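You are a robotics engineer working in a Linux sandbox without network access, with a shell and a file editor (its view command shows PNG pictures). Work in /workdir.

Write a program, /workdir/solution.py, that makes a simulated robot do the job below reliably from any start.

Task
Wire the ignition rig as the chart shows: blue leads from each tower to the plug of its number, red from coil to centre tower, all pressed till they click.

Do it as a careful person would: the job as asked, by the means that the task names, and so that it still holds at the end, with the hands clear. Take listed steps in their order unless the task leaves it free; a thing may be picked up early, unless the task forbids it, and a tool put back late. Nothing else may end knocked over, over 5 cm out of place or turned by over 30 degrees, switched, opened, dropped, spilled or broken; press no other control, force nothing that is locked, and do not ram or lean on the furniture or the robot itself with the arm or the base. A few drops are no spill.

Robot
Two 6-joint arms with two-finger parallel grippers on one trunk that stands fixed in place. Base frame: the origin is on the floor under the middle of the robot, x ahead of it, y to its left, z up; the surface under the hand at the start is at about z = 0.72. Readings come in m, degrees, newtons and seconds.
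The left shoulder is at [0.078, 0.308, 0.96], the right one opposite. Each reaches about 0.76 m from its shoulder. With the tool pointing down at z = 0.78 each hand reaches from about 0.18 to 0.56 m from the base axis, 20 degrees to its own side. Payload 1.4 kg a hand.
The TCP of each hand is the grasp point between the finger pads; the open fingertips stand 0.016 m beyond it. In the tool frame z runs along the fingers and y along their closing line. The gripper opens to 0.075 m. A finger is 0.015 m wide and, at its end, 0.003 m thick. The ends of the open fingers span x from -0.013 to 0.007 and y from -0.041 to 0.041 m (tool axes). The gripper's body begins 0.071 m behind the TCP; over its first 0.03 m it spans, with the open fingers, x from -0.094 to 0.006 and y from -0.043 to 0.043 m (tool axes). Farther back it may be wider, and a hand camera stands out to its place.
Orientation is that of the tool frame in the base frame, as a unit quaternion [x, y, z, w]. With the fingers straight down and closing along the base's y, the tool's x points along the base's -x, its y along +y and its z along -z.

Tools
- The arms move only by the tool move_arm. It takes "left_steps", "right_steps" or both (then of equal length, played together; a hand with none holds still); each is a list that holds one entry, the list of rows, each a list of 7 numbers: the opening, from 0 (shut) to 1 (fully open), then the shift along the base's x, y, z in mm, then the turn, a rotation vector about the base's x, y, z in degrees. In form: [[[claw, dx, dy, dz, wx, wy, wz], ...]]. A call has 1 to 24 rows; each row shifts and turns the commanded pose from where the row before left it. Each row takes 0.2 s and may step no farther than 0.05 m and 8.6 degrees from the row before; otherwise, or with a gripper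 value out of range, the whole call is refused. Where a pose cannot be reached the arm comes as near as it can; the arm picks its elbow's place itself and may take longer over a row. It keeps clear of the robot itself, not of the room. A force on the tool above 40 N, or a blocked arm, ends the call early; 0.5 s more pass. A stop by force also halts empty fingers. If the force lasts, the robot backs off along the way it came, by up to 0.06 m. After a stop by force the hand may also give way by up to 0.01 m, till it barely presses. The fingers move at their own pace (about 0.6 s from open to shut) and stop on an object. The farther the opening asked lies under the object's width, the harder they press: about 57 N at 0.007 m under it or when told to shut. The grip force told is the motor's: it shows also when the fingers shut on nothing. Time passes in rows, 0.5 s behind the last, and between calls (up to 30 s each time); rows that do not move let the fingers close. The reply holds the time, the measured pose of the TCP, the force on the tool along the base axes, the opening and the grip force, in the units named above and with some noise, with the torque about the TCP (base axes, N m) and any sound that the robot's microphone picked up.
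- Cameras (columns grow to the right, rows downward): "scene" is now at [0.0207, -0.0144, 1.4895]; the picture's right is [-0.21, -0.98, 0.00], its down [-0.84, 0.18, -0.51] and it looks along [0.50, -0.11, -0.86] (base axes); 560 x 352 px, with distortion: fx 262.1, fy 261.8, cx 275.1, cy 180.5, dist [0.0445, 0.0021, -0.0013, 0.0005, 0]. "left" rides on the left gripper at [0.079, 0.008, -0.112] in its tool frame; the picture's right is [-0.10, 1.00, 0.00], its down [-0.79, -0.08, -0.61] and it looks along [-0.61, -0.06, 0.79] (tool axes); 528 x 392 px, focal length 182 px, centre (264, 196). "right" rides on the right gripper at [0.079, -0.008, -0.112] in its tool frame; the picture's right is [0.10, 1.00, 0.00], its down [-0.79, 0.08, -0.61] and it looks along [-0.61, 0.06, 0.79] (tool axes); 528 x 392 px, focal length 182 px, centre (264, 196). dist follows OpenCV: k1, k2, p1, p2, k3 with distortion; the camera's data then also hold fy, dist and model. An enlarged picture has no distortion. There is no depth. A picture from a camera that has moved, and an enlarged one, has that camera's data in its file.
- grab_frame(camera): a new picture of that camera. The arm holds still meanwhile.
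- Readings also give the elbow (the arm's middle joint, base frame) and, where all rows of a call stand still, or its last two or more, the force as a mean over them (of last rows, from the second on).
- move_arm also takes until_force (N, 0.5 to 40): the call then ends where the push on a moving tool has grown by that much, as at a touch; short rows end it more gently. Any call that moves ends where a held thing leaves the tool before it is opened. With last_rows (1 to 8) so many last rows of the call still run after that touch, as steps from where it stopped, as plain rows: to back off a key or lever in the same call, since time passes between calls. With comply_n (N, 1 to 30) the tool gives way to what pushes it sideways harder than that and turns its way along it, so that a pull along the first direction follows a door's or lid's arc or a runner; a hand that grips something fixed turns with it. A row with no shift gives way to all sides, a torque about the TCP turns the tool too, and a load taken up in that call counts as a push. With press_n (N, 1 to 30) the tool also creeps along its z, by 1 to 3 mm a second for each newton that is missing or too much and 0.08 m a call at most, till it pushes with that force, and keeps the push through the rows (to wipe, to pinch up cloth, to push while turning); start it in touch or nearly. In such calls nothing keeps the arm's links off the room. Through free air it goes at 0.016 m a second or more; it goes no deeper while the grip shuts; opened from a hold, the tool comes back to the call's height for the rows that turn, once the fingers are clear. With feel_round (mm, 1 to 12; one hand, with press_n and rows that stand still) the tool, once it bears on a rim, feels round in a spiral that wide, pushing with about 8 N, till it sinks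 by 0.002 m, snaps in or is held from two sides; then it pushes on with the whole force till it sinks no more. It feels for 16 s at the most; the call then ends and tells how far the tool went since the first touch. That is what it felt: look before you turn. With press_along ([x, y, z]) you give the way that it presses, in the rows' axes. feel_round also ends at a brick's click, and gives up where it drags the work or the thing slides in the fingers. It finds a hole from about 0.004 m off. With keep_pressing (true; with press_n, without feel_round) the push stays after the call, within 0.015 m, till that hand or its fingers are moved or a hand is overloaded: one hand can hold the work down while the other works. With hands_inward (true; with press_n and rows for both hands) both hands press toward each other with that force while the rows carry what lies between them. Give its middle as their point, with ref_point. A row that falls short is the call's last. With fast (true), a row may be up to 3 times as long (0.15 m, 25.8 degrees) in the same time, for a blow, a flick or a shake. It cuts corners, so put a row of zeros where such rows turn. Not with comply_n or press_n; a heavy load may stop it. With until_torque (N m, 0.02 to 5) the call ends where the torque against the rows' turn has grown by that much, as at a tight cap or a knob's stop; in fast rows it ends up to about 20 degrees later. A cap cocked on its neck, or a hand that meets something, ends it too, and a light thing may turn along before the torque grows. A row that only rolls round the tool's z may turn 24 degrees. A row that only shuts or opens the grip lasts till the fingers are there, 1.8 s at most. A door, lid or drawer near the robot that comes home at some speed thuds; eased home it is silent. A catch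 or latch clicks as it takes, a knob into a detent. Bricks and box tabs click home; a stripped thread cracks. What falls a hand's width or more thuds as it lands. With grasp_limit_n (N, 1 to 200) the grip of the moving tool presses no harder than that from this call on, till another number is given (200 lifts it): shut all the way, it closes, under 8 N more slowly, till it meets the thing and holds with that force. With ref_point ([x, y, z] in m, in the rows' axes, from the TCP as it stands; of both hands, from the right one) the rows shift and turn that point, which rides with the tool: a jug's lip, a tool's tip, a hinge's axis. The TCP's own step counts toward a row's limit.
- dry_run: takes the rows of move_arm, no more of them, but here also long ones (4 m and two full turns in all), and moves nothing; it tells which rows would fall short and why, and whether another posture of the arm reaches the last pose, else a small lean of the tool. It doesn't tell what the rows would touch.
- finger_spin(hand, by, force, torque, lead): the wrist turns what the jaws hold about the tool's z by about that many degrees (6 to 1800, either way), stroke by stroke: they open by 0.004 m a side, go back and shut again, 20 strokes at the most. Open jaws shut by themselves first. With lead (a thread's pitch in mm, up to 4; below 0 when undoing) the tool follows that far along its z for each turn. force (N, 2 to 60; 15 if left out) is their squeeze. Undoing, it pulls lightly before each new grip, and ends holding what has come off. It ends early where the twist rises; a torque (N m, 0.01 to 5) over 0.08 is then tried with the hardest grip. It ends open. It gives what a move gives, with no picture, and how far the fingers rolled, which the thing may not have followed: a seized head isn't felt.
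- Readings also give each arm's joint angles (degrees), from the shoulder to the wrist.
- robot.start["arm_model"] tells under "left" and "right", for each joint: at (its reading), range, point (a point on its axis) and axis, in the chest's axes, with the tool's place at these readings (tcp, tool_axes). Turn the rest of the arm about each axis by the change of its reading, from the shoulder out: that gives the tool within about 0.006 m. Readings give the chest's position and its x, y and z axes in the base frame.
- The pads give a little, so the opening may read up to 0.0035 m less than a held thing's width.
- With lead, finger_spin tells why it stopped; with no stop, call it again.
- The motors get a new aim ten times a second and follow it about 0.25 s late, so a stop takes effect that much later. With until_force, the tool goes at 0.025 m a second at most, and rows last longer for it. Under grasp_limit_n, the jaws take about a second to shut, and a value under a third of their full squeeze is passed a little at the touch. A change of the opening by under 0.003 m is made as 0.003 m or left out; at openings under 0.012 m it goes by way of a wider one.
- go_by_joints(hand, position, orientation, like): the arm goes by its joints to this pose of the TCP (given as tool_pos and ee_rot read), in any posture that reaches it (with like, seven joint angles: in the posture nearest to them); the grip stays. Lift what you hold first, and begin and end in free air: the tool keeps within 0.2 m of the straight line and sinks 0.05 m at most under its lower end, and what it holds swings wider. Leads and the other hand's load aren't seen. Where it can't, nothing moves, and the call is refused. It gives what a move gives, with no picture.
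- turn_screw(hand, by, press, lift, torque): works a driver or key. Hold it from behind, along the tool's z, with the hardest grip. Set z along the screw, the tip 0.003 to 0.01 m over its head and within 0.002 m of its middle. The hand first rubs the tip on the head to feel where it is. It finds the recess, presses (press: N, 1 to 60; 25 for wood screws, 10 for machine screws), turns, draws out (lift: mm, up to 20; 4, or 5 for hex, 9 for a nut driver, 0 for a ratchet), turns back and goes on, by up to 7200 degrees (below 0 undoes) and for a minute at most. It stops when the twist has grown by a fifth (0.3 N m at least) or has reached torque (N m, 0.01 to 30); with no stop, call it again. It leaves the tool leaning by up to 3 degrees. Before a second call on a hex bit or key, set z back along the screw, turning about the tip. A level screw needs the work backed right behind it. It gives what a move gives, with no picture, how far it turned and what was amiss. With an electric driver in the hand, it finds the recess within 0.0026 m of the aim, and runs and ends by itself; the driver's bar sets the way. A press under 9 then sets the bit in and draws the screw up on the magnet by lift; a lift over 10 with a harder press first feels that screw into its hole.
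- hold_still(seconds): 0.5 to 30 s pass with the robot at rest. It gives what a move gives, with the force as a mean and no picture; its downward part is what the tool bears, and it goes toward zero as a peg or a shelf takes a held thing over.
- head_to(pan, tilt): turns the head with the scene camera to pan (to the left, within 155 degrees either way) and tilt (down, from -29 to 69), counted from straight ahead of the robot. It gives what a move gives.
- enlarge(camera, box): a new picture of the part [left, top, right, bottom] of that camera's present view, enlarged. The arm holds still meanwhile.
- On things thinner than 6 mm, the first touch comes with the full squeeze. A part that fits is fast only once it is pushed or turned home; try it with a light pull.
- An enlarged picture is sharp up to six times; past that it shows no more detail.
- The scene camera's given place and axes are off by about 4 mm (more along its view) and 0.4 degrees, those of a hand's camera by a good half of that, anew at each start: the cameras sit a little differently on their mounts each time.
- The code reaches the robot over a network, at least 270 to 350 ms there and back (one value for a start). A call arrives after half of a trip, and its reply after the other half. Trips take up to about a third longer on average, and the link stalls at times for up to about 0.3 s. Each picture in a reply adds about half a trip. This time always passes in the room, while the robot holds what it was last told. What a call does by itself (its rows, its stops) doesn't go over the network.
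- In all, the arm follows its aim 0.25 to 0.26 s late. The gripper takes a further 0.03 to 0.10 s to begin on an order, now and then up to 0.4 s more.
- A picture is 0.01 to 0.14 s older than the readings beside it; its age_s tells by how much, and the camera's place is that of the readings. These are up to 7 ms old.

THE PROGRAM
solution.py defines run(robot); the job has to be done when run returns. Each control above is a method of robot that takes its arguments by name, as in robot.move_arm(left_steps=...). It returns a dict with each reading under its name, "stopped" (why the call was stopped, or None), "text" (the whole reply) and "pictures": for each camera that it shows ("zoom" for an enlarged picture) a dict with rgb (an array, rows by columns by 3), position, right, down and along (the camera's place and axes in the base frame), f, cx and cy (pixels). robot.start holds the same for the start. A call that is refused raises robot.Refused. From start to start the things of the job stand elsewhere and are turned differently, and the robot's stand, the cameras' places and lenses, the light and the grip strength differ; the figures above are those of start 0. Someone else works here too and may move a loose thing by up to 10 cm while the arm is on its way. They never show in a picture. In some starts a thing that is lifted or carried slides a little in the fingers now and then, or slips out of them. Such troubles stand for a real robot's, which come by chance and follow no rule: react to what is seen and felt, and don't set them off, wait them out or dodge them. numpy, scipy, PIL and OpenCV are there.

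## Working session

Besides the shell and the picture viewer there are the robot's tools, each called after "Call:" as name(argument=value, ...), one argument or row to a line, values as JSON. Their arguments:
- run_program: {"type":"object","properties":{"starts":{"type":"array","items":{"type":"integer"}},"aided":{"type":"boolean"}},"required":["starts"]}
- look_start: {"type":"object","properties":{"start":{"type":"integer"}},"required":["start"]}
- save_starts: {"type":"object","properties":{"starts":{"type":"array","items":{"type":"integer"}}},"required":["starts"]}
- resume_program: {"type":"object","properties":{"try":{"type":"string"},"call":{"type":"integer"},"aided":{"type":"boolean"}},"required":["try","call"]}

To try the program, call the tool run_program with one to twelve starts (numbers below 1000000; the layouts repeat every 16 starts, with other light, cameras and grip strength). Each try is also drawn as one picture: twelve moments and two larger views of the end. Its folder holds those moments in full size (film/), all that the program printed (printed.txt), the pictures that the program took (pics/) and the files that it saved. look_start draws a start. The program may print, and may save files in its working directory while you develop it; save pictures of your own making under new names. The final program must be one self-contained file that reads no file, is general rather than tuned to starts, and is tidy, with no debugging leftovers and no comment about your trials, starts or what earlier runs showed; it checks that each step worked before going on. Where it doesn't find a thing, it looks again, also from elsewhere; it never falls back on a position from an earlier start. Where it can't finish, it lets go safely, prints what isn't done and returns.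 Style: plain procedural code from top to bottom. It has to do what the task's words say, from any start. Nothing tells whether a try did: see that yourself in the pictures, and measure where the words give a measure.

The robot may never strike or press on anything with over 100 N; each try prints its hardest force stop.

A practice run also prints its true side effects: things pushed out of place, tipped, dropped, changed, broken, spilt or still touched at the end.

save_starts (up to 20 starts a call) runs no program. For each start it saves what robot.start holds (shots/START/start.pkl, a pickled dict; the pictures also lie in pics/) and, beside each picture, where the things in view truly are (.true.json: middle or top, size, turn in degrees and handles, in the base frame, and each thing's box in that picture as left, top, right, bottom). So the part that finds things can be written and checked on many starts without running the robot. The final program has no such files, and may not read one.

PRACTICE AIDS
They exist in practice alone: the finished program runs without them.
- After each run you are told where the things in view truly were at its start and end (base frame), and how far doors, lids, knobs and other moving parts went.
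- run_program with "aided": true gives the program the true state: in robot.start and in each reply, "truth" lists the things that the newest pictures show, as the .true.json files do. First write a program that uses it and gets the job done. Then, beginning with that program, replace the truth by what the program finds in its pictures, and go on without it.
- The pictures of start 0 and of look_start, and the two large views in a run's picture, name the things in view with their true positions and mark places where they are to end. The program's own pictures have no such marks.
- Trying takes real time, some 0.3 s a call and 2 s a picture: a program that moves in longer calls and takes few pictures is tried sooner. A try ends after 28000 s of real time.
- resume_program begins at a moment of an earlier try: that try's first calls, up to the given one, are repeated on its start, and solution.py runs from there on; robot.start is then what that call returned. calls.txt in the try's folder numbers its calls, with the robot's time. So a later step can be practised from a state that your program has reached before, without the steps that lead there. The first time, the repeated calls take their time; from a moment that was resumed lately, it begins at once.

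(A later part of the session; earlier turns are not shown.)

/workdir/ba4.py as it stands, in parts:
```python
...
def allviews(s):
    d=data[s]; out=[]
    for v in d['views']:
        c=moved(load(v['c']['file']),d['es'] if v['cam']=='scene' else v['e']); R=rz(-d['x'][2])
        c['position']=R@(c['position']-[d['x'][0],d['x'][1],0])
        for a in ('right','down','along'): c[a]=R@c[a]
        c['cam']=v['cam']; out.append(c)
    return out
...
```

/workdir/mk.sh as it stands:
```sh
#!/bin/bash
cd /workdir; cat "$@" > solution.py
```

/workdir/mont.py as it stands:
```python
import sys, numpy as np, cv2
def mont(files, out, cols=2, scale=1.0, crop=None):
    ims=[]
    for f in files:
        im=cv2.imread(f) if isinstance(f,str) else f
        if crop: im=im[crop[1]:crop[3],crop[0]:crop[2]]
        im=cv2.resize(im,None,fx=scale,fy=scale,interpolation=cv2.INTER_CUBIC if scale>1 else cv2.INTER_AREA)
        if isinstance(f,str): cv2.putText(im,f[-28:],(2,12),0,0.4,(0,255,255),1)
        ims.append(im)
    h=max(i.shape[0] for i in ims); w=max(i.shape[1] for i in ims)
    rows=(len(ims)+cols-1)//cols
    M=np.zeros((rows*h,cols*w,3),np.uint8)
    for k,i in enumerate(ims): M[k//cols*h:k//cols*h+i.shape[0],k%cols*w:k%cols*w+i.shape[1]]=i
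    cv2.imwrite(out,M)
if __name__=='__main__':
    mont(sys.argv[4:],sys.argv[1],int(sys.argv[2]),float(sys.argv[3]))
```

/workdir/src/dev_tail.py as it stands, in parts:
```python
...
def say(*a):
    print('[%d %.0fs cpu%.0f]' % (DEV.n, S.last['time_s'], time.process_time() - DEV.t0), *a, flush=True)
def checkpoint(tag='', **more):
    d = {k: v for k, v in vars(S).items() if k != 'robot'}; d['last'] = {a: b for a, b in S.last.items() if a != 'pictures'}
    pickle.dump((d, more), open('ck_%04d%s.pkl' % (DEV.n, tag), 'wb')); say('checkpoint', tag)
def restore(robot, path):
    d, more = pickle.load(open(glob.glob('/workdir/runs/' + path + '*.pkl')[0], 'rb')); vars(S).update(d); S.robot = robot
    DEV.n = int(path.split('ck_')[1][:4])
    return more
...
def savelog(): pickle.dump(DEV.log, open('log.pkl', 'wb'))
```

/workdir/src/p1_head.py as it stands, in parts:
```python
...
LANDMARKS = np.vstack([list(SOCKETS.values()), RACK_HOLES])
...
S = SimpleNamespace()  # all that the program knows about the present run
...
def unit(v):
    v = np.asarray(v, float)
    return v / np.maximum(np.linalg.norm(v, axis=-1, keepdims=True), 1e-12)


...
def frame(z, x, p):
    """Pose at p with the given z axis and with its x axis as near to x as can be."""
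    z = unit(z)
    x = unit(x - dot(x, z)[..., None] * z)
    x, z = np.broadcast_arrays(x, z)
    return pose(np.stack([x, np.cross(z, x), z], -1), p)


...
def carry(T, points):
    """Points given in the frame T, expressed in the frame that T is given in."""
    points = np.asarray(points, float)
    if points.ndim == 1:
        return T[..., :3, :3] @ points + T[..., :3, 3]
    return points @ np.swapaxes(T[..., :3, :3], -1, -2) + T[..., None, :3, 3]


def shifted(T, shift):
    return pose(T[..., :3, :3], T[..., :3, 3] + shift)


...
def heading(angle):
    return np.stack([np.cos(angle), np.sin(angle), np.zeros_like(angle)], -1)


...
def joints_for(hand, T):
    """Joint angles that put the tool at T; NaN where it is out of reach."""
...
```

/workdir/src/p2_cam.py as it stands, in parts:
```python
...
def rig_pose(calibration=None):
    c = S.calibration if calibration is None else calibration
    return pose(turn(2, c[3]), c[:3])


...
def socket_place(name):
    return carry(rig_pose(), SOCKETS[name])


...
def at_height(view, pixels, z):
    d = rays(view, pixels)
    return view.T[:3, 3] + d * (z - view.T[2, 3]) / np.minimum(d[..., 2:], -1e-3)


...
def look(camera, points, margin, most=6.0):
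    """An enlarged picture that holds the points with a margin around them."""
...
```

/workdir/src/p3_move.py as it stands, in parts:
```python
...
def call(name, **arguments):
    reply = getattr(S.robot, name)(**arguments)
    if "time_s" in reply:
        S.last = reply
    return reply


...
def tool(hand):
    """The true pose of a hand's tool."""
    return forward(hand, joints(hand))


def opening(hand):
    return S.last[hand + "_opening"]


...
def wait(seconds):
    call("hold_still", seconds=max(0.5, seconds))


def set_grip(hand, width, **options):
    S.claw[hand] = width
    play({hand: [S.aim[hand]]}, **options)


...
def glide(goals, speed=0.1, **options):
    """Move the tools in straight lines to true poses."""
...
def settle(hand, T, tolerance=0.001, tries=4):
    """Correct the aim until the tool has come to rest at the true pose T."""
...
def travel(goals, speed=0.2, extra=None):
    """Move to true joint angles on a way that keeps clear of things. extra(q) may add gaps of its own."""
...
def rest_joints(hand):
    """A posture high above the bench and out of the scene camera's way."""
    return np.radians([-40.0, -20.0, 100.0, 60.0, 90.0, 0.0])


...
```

View /workdir/v/a.png

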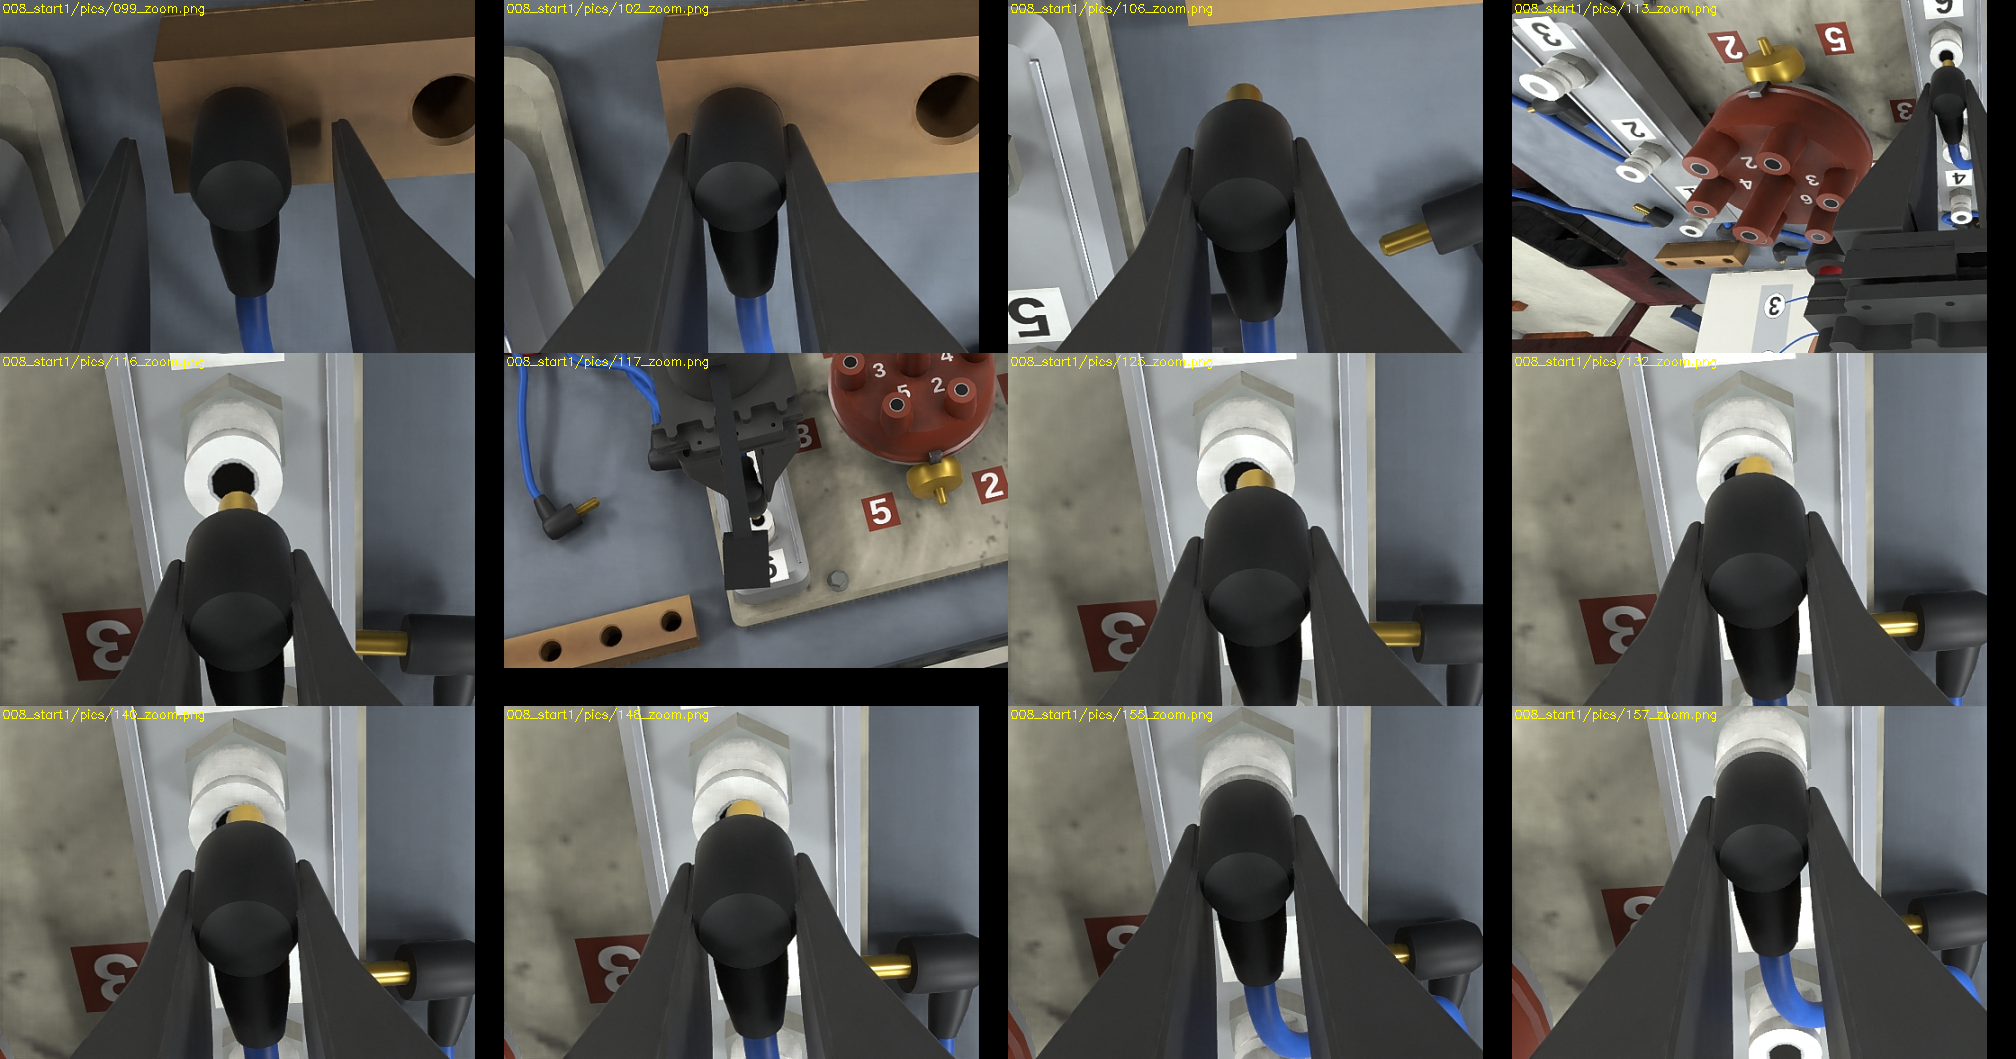

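```bash
cd /workdir; cat > src/e5.py <<'E'
def F(h): return np.array(S.last.get(h + '_mean force', S.last[h + '_force']))
def down(p, yaw=0.0): return frame([0, 0, -1], -heading(np.array(yaw)), p)
def run(robot):
    restore(robot, '008_start1/ck_0129')
    h = 'left'; p = socket_place('plug 6')
    T = tool(h)
    for i in range(6):
        T = shifted(T, [0, 0, 0.002]); glide({h: T}, 0.05); wait(0.5)
        say('up', (tool(h)[:3, 3] - p) * 1000, (T[:3, 3] - p) * 1000, F(h), opening(h))
    look(h, p + [0, 0, 0.015], 0.03)
    set_grip(h, 0.035); glide({h: shifted(T, [0, 0, 0.06])}); look(h, p + [0, 0, 0.015], 0.03)
    S.plugged['plug 6'] = 1
    travel({h: rest_joints(h)})
    v = look('scene', carry(rig_pose(), LANDMARKS), 0.025)
    a, b, c = at_height(v, np.array([[480, 66.7], [507, 85], [533, 101]]), 0.723)
    d = unit(c - a); say(b, d)
    h = 'right'
    S.claw[h] = 0.03
    if d[0] > 0: d = -d
    T = frame([0, 0, -1], d, b + [0, 0, 0.08]); print(travel({h: joints_for(h, T)})); settle(h, T)
    look(h, b, 0.06)
    T = shifted(T, [0, 0, -0.08 + 0.0145]); glide({h: T}, 0.05); settle(h, T); say(tool(h)[:3, 3], F(h))
    look(h, b, 0.03)
    set_grip(h, 0.0); wait(0.5); say('grip', opening(h), S.last[h + '_grasp_force'], F(h))
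    look(h, b, 0.03)
    T = shifted(T, [0, 0, 0.1]); glide({h: T}, 0.08); look('scene', T[:3, 3] - [0, 0, 0.08], 0.16)
    T = shifted(T, [0, 0.05, 0.13]); glide({h: T}, 0.08); say('lift', opening(h))
    for i in range(4): look('scene', T[:3, 3] - [0, 0, 0.08], 0.12)
    call('grab_frame', camera=h)
    T = down([0.33, -0.15, 1.1]); travel({h: joints_for(h, T)}); say(opening(h))
    for i in range(4): look('scene', T[:3, 3] - [0, 0, 0.08], 0.12)
    checkpoint()
    savelog()
E
./mk.sh src/p1_head.py src/p2_cam.py src/p3_move.py src/dev_tail.py src/e5.py
```

```text
(no output)
```

Call:
resume_program(
  try="008_start1",
  call=129,
)

```text
start 1: the program ran to its end; ended at 260 s after 43 calls; force stops 0; side effects: blue lead is still touched; picture: runs/009_start1/film.png
truly, at the start (base frame, m): blue ignition lead middle [0.426, 0.066, 0.738]; black boot middle [0.273, 0.055, 0.746], turned -90.0 degrees; black boot middle [0.579, 0.055, 0.746], turned 90.0 degrees; blue ignition lead middle [0.515, 0.145, 0.74]; black boot middle [0.364, 0.112, 0.728], turned -160.0 degrees; black boot middle [0.633, 0.112, 0.728], turned 65.0 degrees; blue ignition lead middle [0.483, 0.061, 0.731]; black boot middle [0.387, 0.044, 0.729], turned -121.0 degrees; black boot middle [0.53, 0.014, 0.73], turned 45.0 degrees; blue ignition lead middle [0.496, -0.284, 0.725]; black boot middle [0.353, -0.352, 0.728], turned 9.0 degrees; black boot middle [0.601, -0.253, 0.728], turned -84.0 degrees; blue ignition lead middle [0.427, -0.456, 0.734]; black boot middle [0.309, -0.43, 0.728], turned -61.0 degrees; blue ignition lead middle [0.395, -0.35, 0.729]; black boot middle [0.253, -0.434, 0.728], turned -49.0 degrees
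truly, at the end (base frame, m): blue ignition lead middle [0.434, 0.034, 0.754]; black boot middle [0.307, -0.012, 0.792], turned -89.0 degrees; black boot middle [0.576, 0.054, 0.746], turned 97.0 degrees; blue ignition lead middle [0.515, 0.144, 0.739]; black boot middle [0.364, 0.112, 0.729], turned -159.0 degrees; black boot middle [0.633, 0.112, 0.728], turned 78.0 degrees; blue ignition lead middle [0.494, 0.04, 0.733]; black boot middle [0.39, 0.032, 0.733], turned 111.0 degrees; black boot middle [0.544, -0.003, 0.73], turned 11.0 degrees; blue ignition lead middle [0.496, -0.284, 0.725]; black boot middle [0.353, -0.352, 0.728], turned 10.0 degrees; black boot middle [0.601, -0.253, 0.728], turned -89.0 degrees; blue ignition lead middle [0.437, -0.412, 0.941]; black boot middle [0.388, -0.464, 0.86], turned 137.0 degrees; black boot middle [0.495, -0.361, 0.892], turned 125.0 degrees; blue ignition lead middle [0.395, -0.35, 0.729]
[131 212s cpu0] up [-0.6663  2.4317 15.163 ] [-1.2775  2.4394 15.402 ] [ 4.99 -0.88 28.93] 0.0154
[133 215s cpu0] up [-0.675   1.9214 16.1944] [-1.2775  2.4394 17.402 ] [ 5.29 -0.44 26.66] 0.0154
[135 217s cpu0] up [-0.58    1.7195 16.4952] [-1.2775  2.4394 19.402 ] [ 4.47  0.38 24.29] 0.0154
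[137 220s cpu0] up [ 1.1003  0.2954 17.7669] [-1.2775  2.4394 21.402 ] [ 4.11  0.63 22.26] 0.0154
[139 222s cpu0] up [ 1.0892 -0.1086 18.3686] [-1.2775  2.4394 23.402 ] [ 1.79  2.15 17.69] 0.0154
[141 224s cpu0] up [ 0.9937 -0.2166 18.6882] [-1.2775  2.4394 25.402 ] [ 5.55 -0.8  15.71] 0.0154
[147 233s cpu0] [ 0.4597 -0.4751  0.723 ] [-0.8417 -0.54   -0.    ]
True
[155 245s cpu0] [ 0.461  -0.4744  0.7373] [-8.4  1.6  1.8]
[158 248s cpu0] grip 0.0046 58.0 [-1.37 -0.1   2.03]
[162 254s cpu0] lift 0.0046
[168 258s cpu0] 0.0046
[172 258s cpu0] checkpoint
```

```bash
cd /workdir && python3 mont.py v/a.png 4 0.9 $(ls runs/009_start1/pics/*.png | tail -16)
```

```text
(no output)
```

View /workdir/v/a.png

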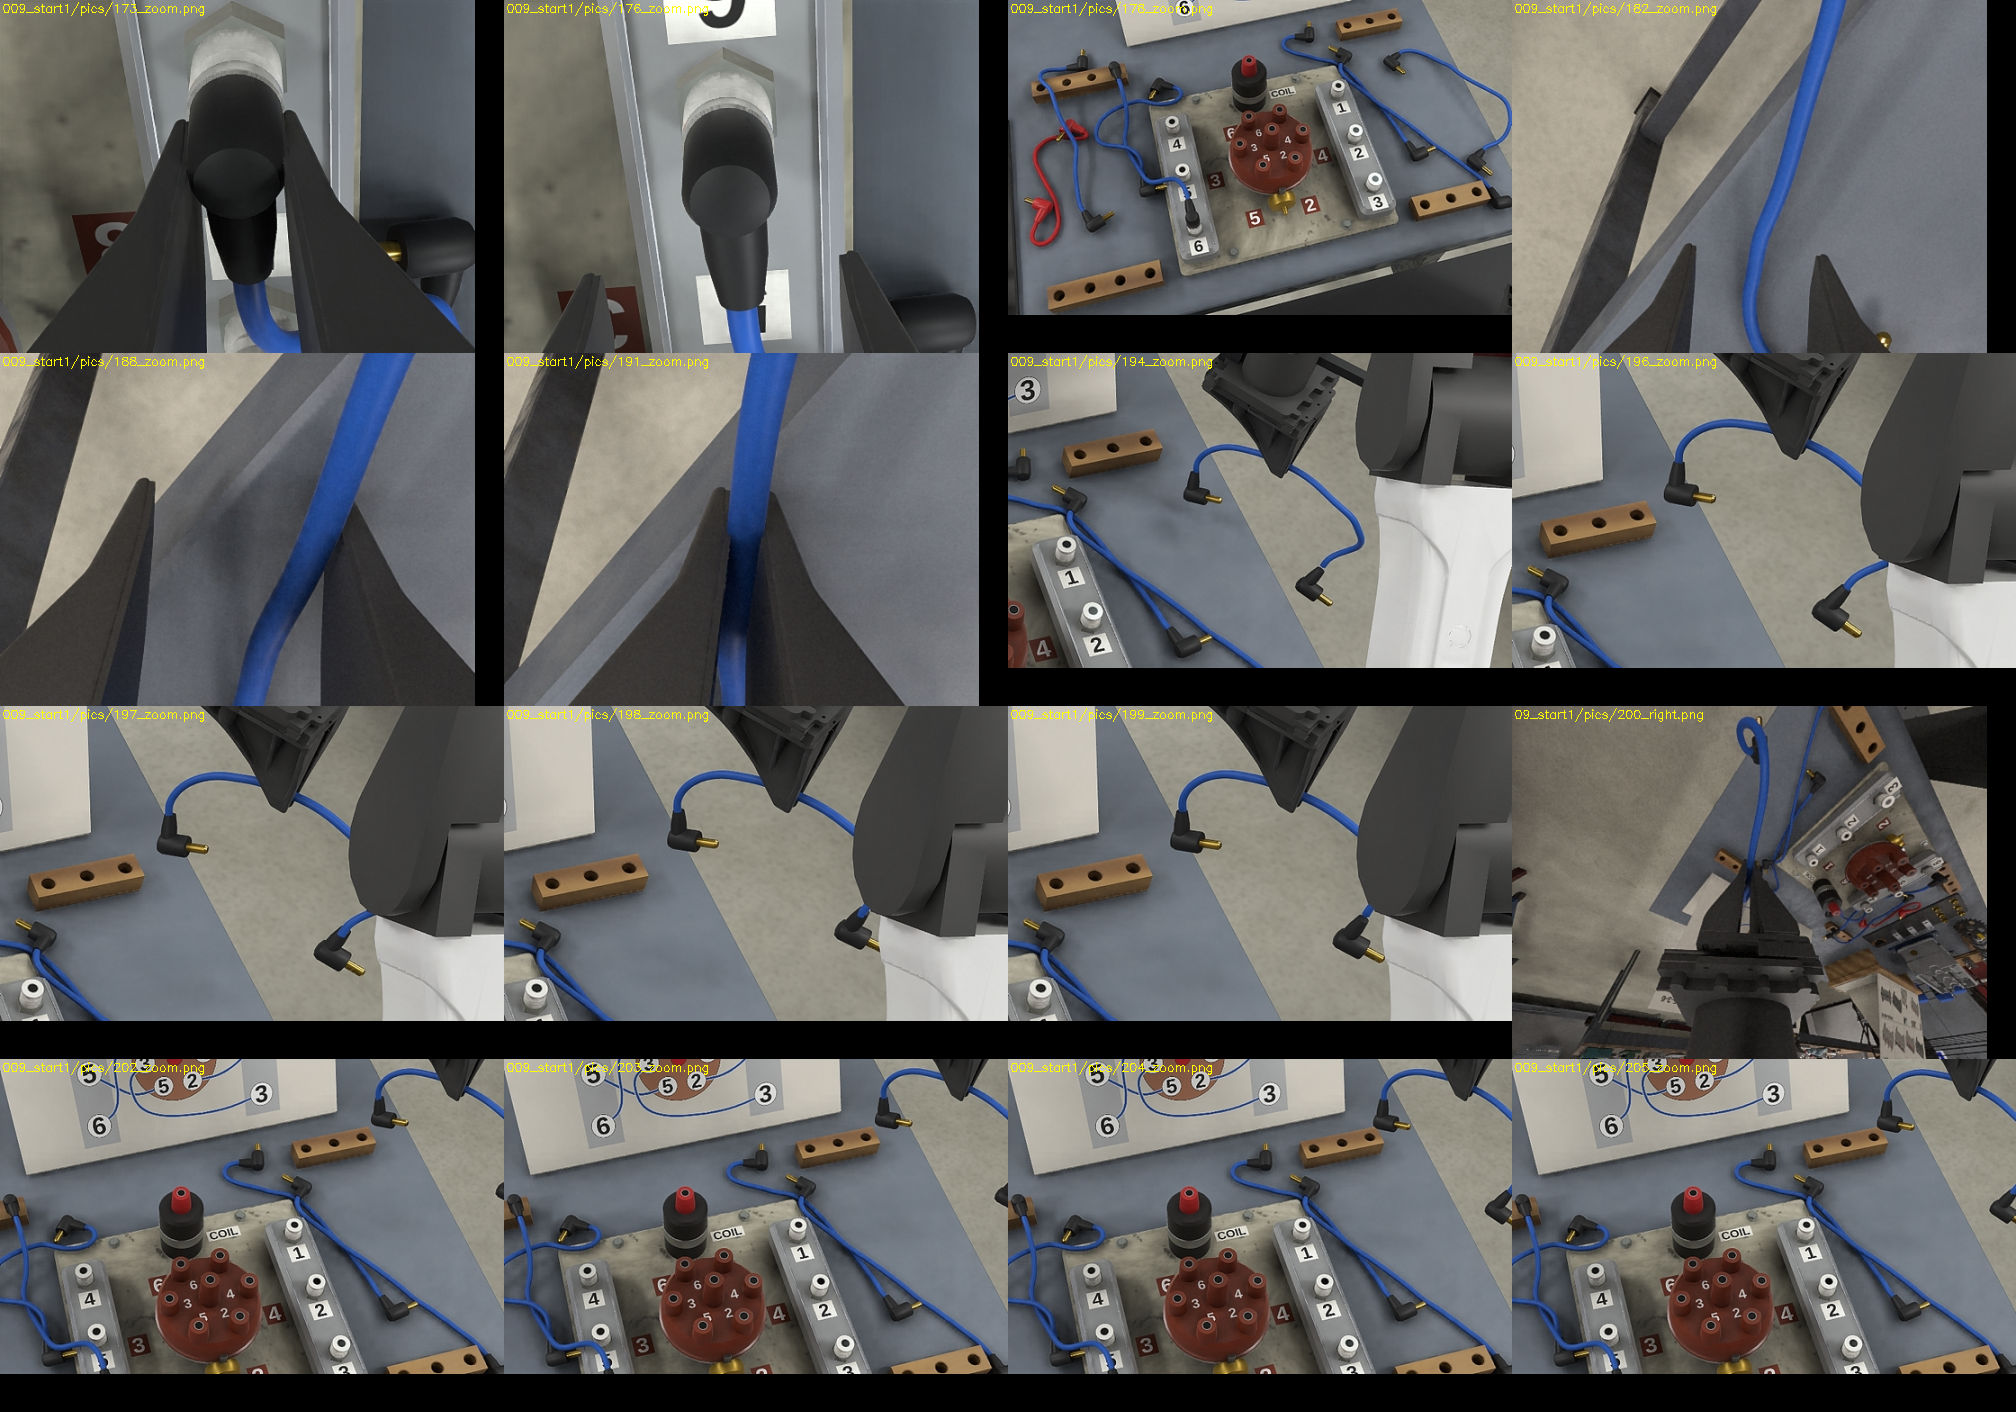

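```bash
cd /workdir
cat dev.py ba4.py; ls runs/006_start2/pics runs/005_start0/pics | head -60
```

```text
import sys,json,glob,os; sys.path.insert(0,'/workdir/src')
from base import *
from mont import mont
def load(f):
    c={k:(np.array(v) if isinstance(v,list) else v) for k,v in json.load(open(f[:-4]+'.json')).items()}
    c['rgb']=cv2.imread(f)[...,::-1].copy(); c['file']=f; return c
def holes(rgb,rmin=2.0,rmax=40):
    g=cv2.GaussianBlur(rgb.astype(np.float32).max(2),(0,0),0.6); out=[]
    for th in (35,45,58,72,88,105,125,150):
        cs,hi=cv2.findContours((g<th).astype(np.uint8),cv2.RETR_CCOMP,cv2.CHAIN_APPROX_NONE)
        for c,h in zip(cs,hi[0] if hi is not None else []):
            if h[3]>=0 or len(c)<8 or len(c)>8*rmax: continue
            (x,y),(a,b),ang=cv2.fitEllipse(c); A=cv2.contourArea(c)
            if min(a,b)<2*rmin-1 or min(a,b)<0.4*max(a,b) or not 0.9<A/(np.pi*a*b/4)<1.1: continue
            out.append((x,y,a+1,b+1,ang,th))
    groups=[]
    for o in out:
        for gr in groups:
            if np.hypot(o[0]-gr[0][0],o[1]-gr[0][1])<0.3*gr[0][2]+1: gr.append(o); break
        else: groups.append([o])
    return np.array([gr[len(gr)//2] for gr in groups if len(gr)>=2]).reshape(-1,6)
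from ba1 import *
g,data=pickle.load(open('ba2.pkl','rb'))
def allviews(s):
    d=data[s]; out=[]
    for v in d['views']:
        c=moved(load(v['c']['file']),d['es'] if v['cam']=='scene' else v['e']); R=rz(-d['x'][2])
        c['position']=R@(c['position']-[d['x'][0],d['x'][1],0])
        for a in ('right','down','along'): c[a]=R@c[a]
        c['cam']=v['cam']; out.append(c)
    return out
def wire(im,c,kind,p,k=1):
    if kind=='box':
        x0,x1,y0,y1,z0,z1=p; segs=[]
        for z in(z0,z1): segs+=[[(x0,y0,z),(x1,y0,z),(x1,y1,z),(x0,y1,z),(x0,y0,z)]]
        segs+=[[(x,y,z0),(x,y,z1)] for x in(x0,x1) for y in(y0,y1)]
    else:
        x,y,r,z=p; a=np.linspace(0,6.3,30); segs=[np.c_[x+r*np.cos(a),y+r*np.sin(a),0*a+z]]
    for sg in segs:
        sg=np.array(sg)
        if ((sg-c['position'])@c['along']).min()<0.02: continue
        cv2.polylines(im,[(((proj(c,sg)+0.5)*k-0.5)*8).astype(np.int32)],False,(0,255,0),1,cv2.LINE_AA,3)
if __name__=='__main__':
  P0=np.array([[x,y,0.742] for x in(-0.112,0.21) for y in(0.305,0.267,0.229,0.191,-0.191,-0.229,-0.267)])
  V=[(c,holes(c['rgb'])) for s in data for c in allviews(s)]
  for p in P0:
    for tol in (0.012,0.004,0.002):
        A=np.zeros((3,3));b=np.zeros(3);n=0
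        for c,H in V:
            if not len(H): continue
            r=rays(c,H[:,:2]); d=np.linalg.norm(np.cross(r,p-c['position']),axis=1); j=d.argmin()
            if d[j]<tol: M=np.eye(3)-np.outer(r[j],r[j]); A+=M; b+=M@c['position']; n+=1
        p=np.linalg.solve(A,b)
    print(p,n)
  ims=[]
  for s,k in ((1,5),(1,8),(15,7),(1,12),(8,8),(2,0)):
    c=allviews(s)[k]; im=cv2.resize(c['rgb'][...,::-1],None,fx=1.2,fy=1.2)
    for kind,p in [('box',(-0.118,0.152,-0.15,0.15,0.72,0.728)),('box',(-0.11,0.1,0.098,0.142,0.728,0.76)),('box',(-0.11,0.1,-0.142,-0.098,0.728,0.76)),('c',(0,0,0.06,0.80)),('c',(0.118,0,0.026,0.81)),('c',(0.118,0,0.009,0.8346)),('c',(0,0,0.009,0.8465)),('c',(0,0.12,0.009,0.7906)),('c',(-0.08,0,0.018,0.76)),('box',(-0.124,-0.1,0.175,0.32,0.72,0.742)),('box',(0.198,0.222,-0.285,-0.175,0.72,0.742)),('box',(-0.12,0.18,0.357,0.48,0.72,0.75)),('box',(-0.167,0.6,-0.335,0.6,0.7,0.72))]: wire(im,c,kind,p,1.2)
    ims.append(im)
  mont(ims,'v/a.png',3,1)
runs/005_start0/pics:
000_left.json
000_left.png
000_right.json
000_right.png
000_scene.json
000_scene.png
002_scene.json
002_scene.png
003_zoom.json
003_zoom.png
004_zoom.json
004_zoom.png
005_zoom.json
005_zoom.png
006_zoom.json
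006_zoom.png
007_zoom.json
007_zoom.png
008_zoom.json
008_zoom.png
009_zoom.json
009_zoom.png
014_zoom.json
014_zoom.png
018_zoom.json
018_zoom.png
021_zoom.json
021_zoom.png
025_zoom.json
025_zoom.png
029_zoom.json
029_zoom.png
034_zoom.json
034_zoom.png
038_zoom.json
038_zoom.png
041_zoom.json
041_zoom.png
045_zoom.json
045_zoom.png
050_zoom.json
050_zoom.png

runs/006_start2/pics:
000_left.json
000_left.png
000_right.json
000_right.png
000_scene.json
000_scene.png
002_scene.json
002_scene.png
003_zoom.json
003_zoom.png
004_zoom.json
004_zoom.png
005_zoom.json
005_zoom.png
006_zoom.json
```

```bash
cd /workdir && cat > col0.py <<'E'
from ba4 import *
import itertools
# log-chromaticity histograms per start and camera
tiles=[]
for s in range(16):
    V=allviews(s)
    for cam in ('scene','left','right'):
        px=np.vstack([cv2.GaussianBlur(c['rgb'].astype(np.float32),(0,0),1).reshape(-1,3) for c in V if c['cam']==cam] or [np.ones((1,3))])+6
        u=np.log(px[:,2]/px[:,1]); v=np.log(px[:,0]/px[:,1])
        H,_,_=np.histogram2d(v,u,bins=200,range=[[-1.4,1.8],[-1.8,1.4]])
        im=cv2.applyColorMap(np.clip(np.log1p(H)*36,0,255).astype(np.uint8)[::-1],cv2.COLORMAP_INFERNO)
        for g_ in np.arange(-1.5,1.6,0.5):
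            x=int((g_+1.8)/3.2*200); y=199-int((g_+1.4)/3.2*200)
            im[::4,x]=150 if g_ else 255
            if y<200: im[y,::4]=150 if g_ else 255
        cv2.putText(im,f'{s} {cam}',(2,195),0,0.4,(255,255,255)); tiles.append(im)
cv2.imwrite('v/a.png',np.vstack([np.hstack(tiles[i:i+9]) for i in range(0,45,9)]))
E
python3 col0.py
```

```text
Traceback (most recent call last):
  File "/workdir/col0.py", line 14, in <module>
    im[::4,x]=150 if g_ else 255
    ~~^^^^^^^
IndexError: index 206 is out of bounds for axis 1 with size 200
```

View /workdir/v/a.png

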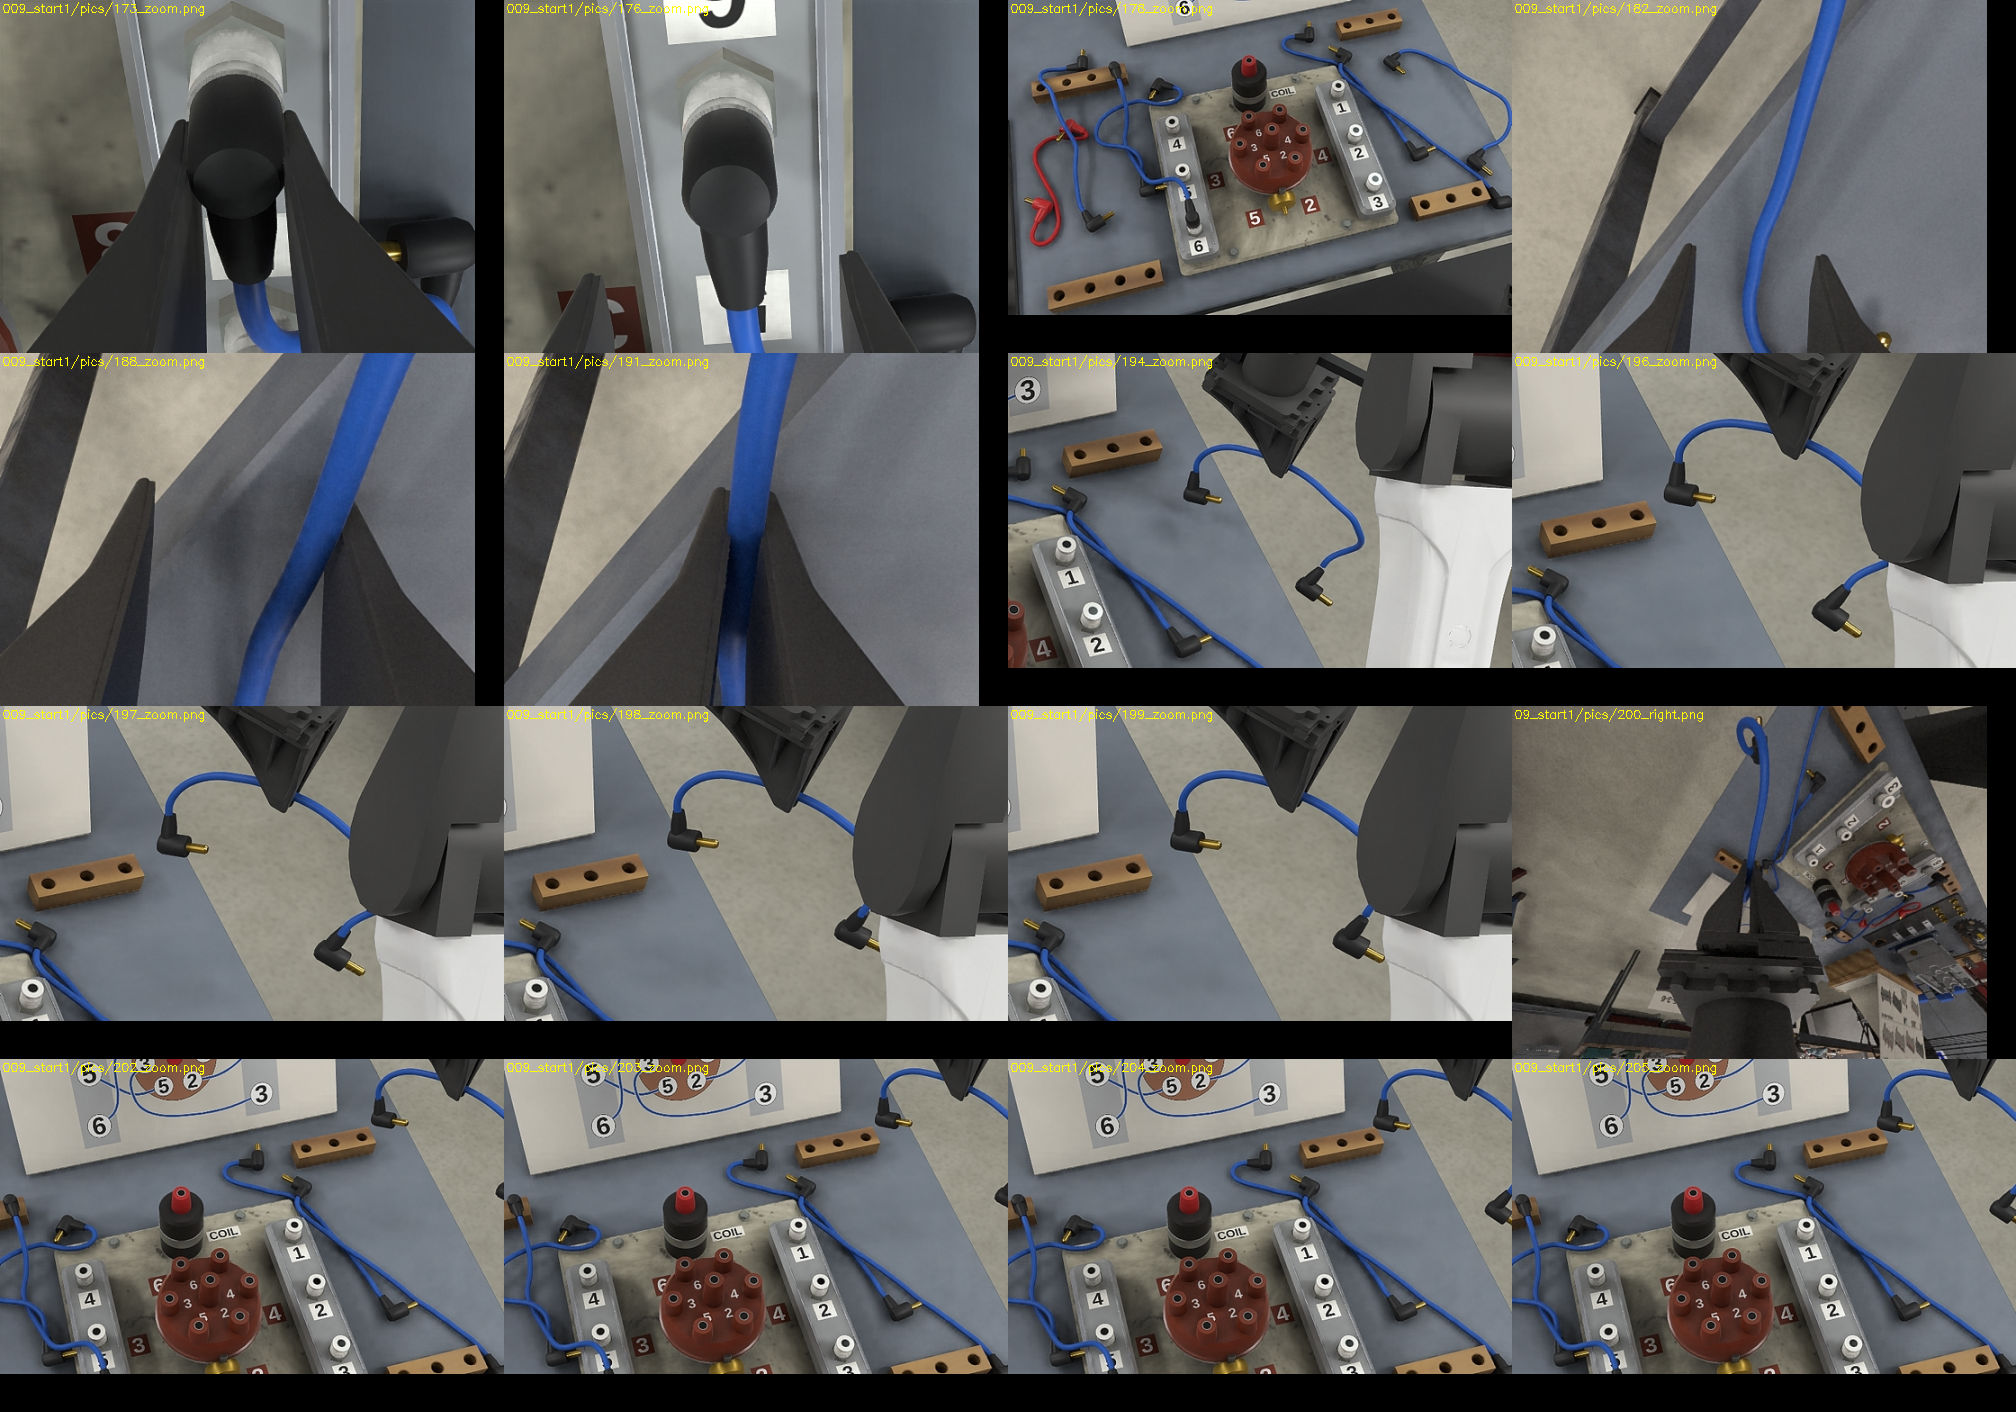

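```bash
cd /workdir && sed -i 's/            im\[::4,x\]=150 if g_ else 255/            if x<200: im[::4,x]=150 if g_ else 255/' col0.py && python3 col0.py && python3 -c "
import cv2; im=cv2.imread('/workdir/v/a.png'); cv2.imwrite('/workdir/v/b.png',im[:600])"
```

```text
(no output)
```

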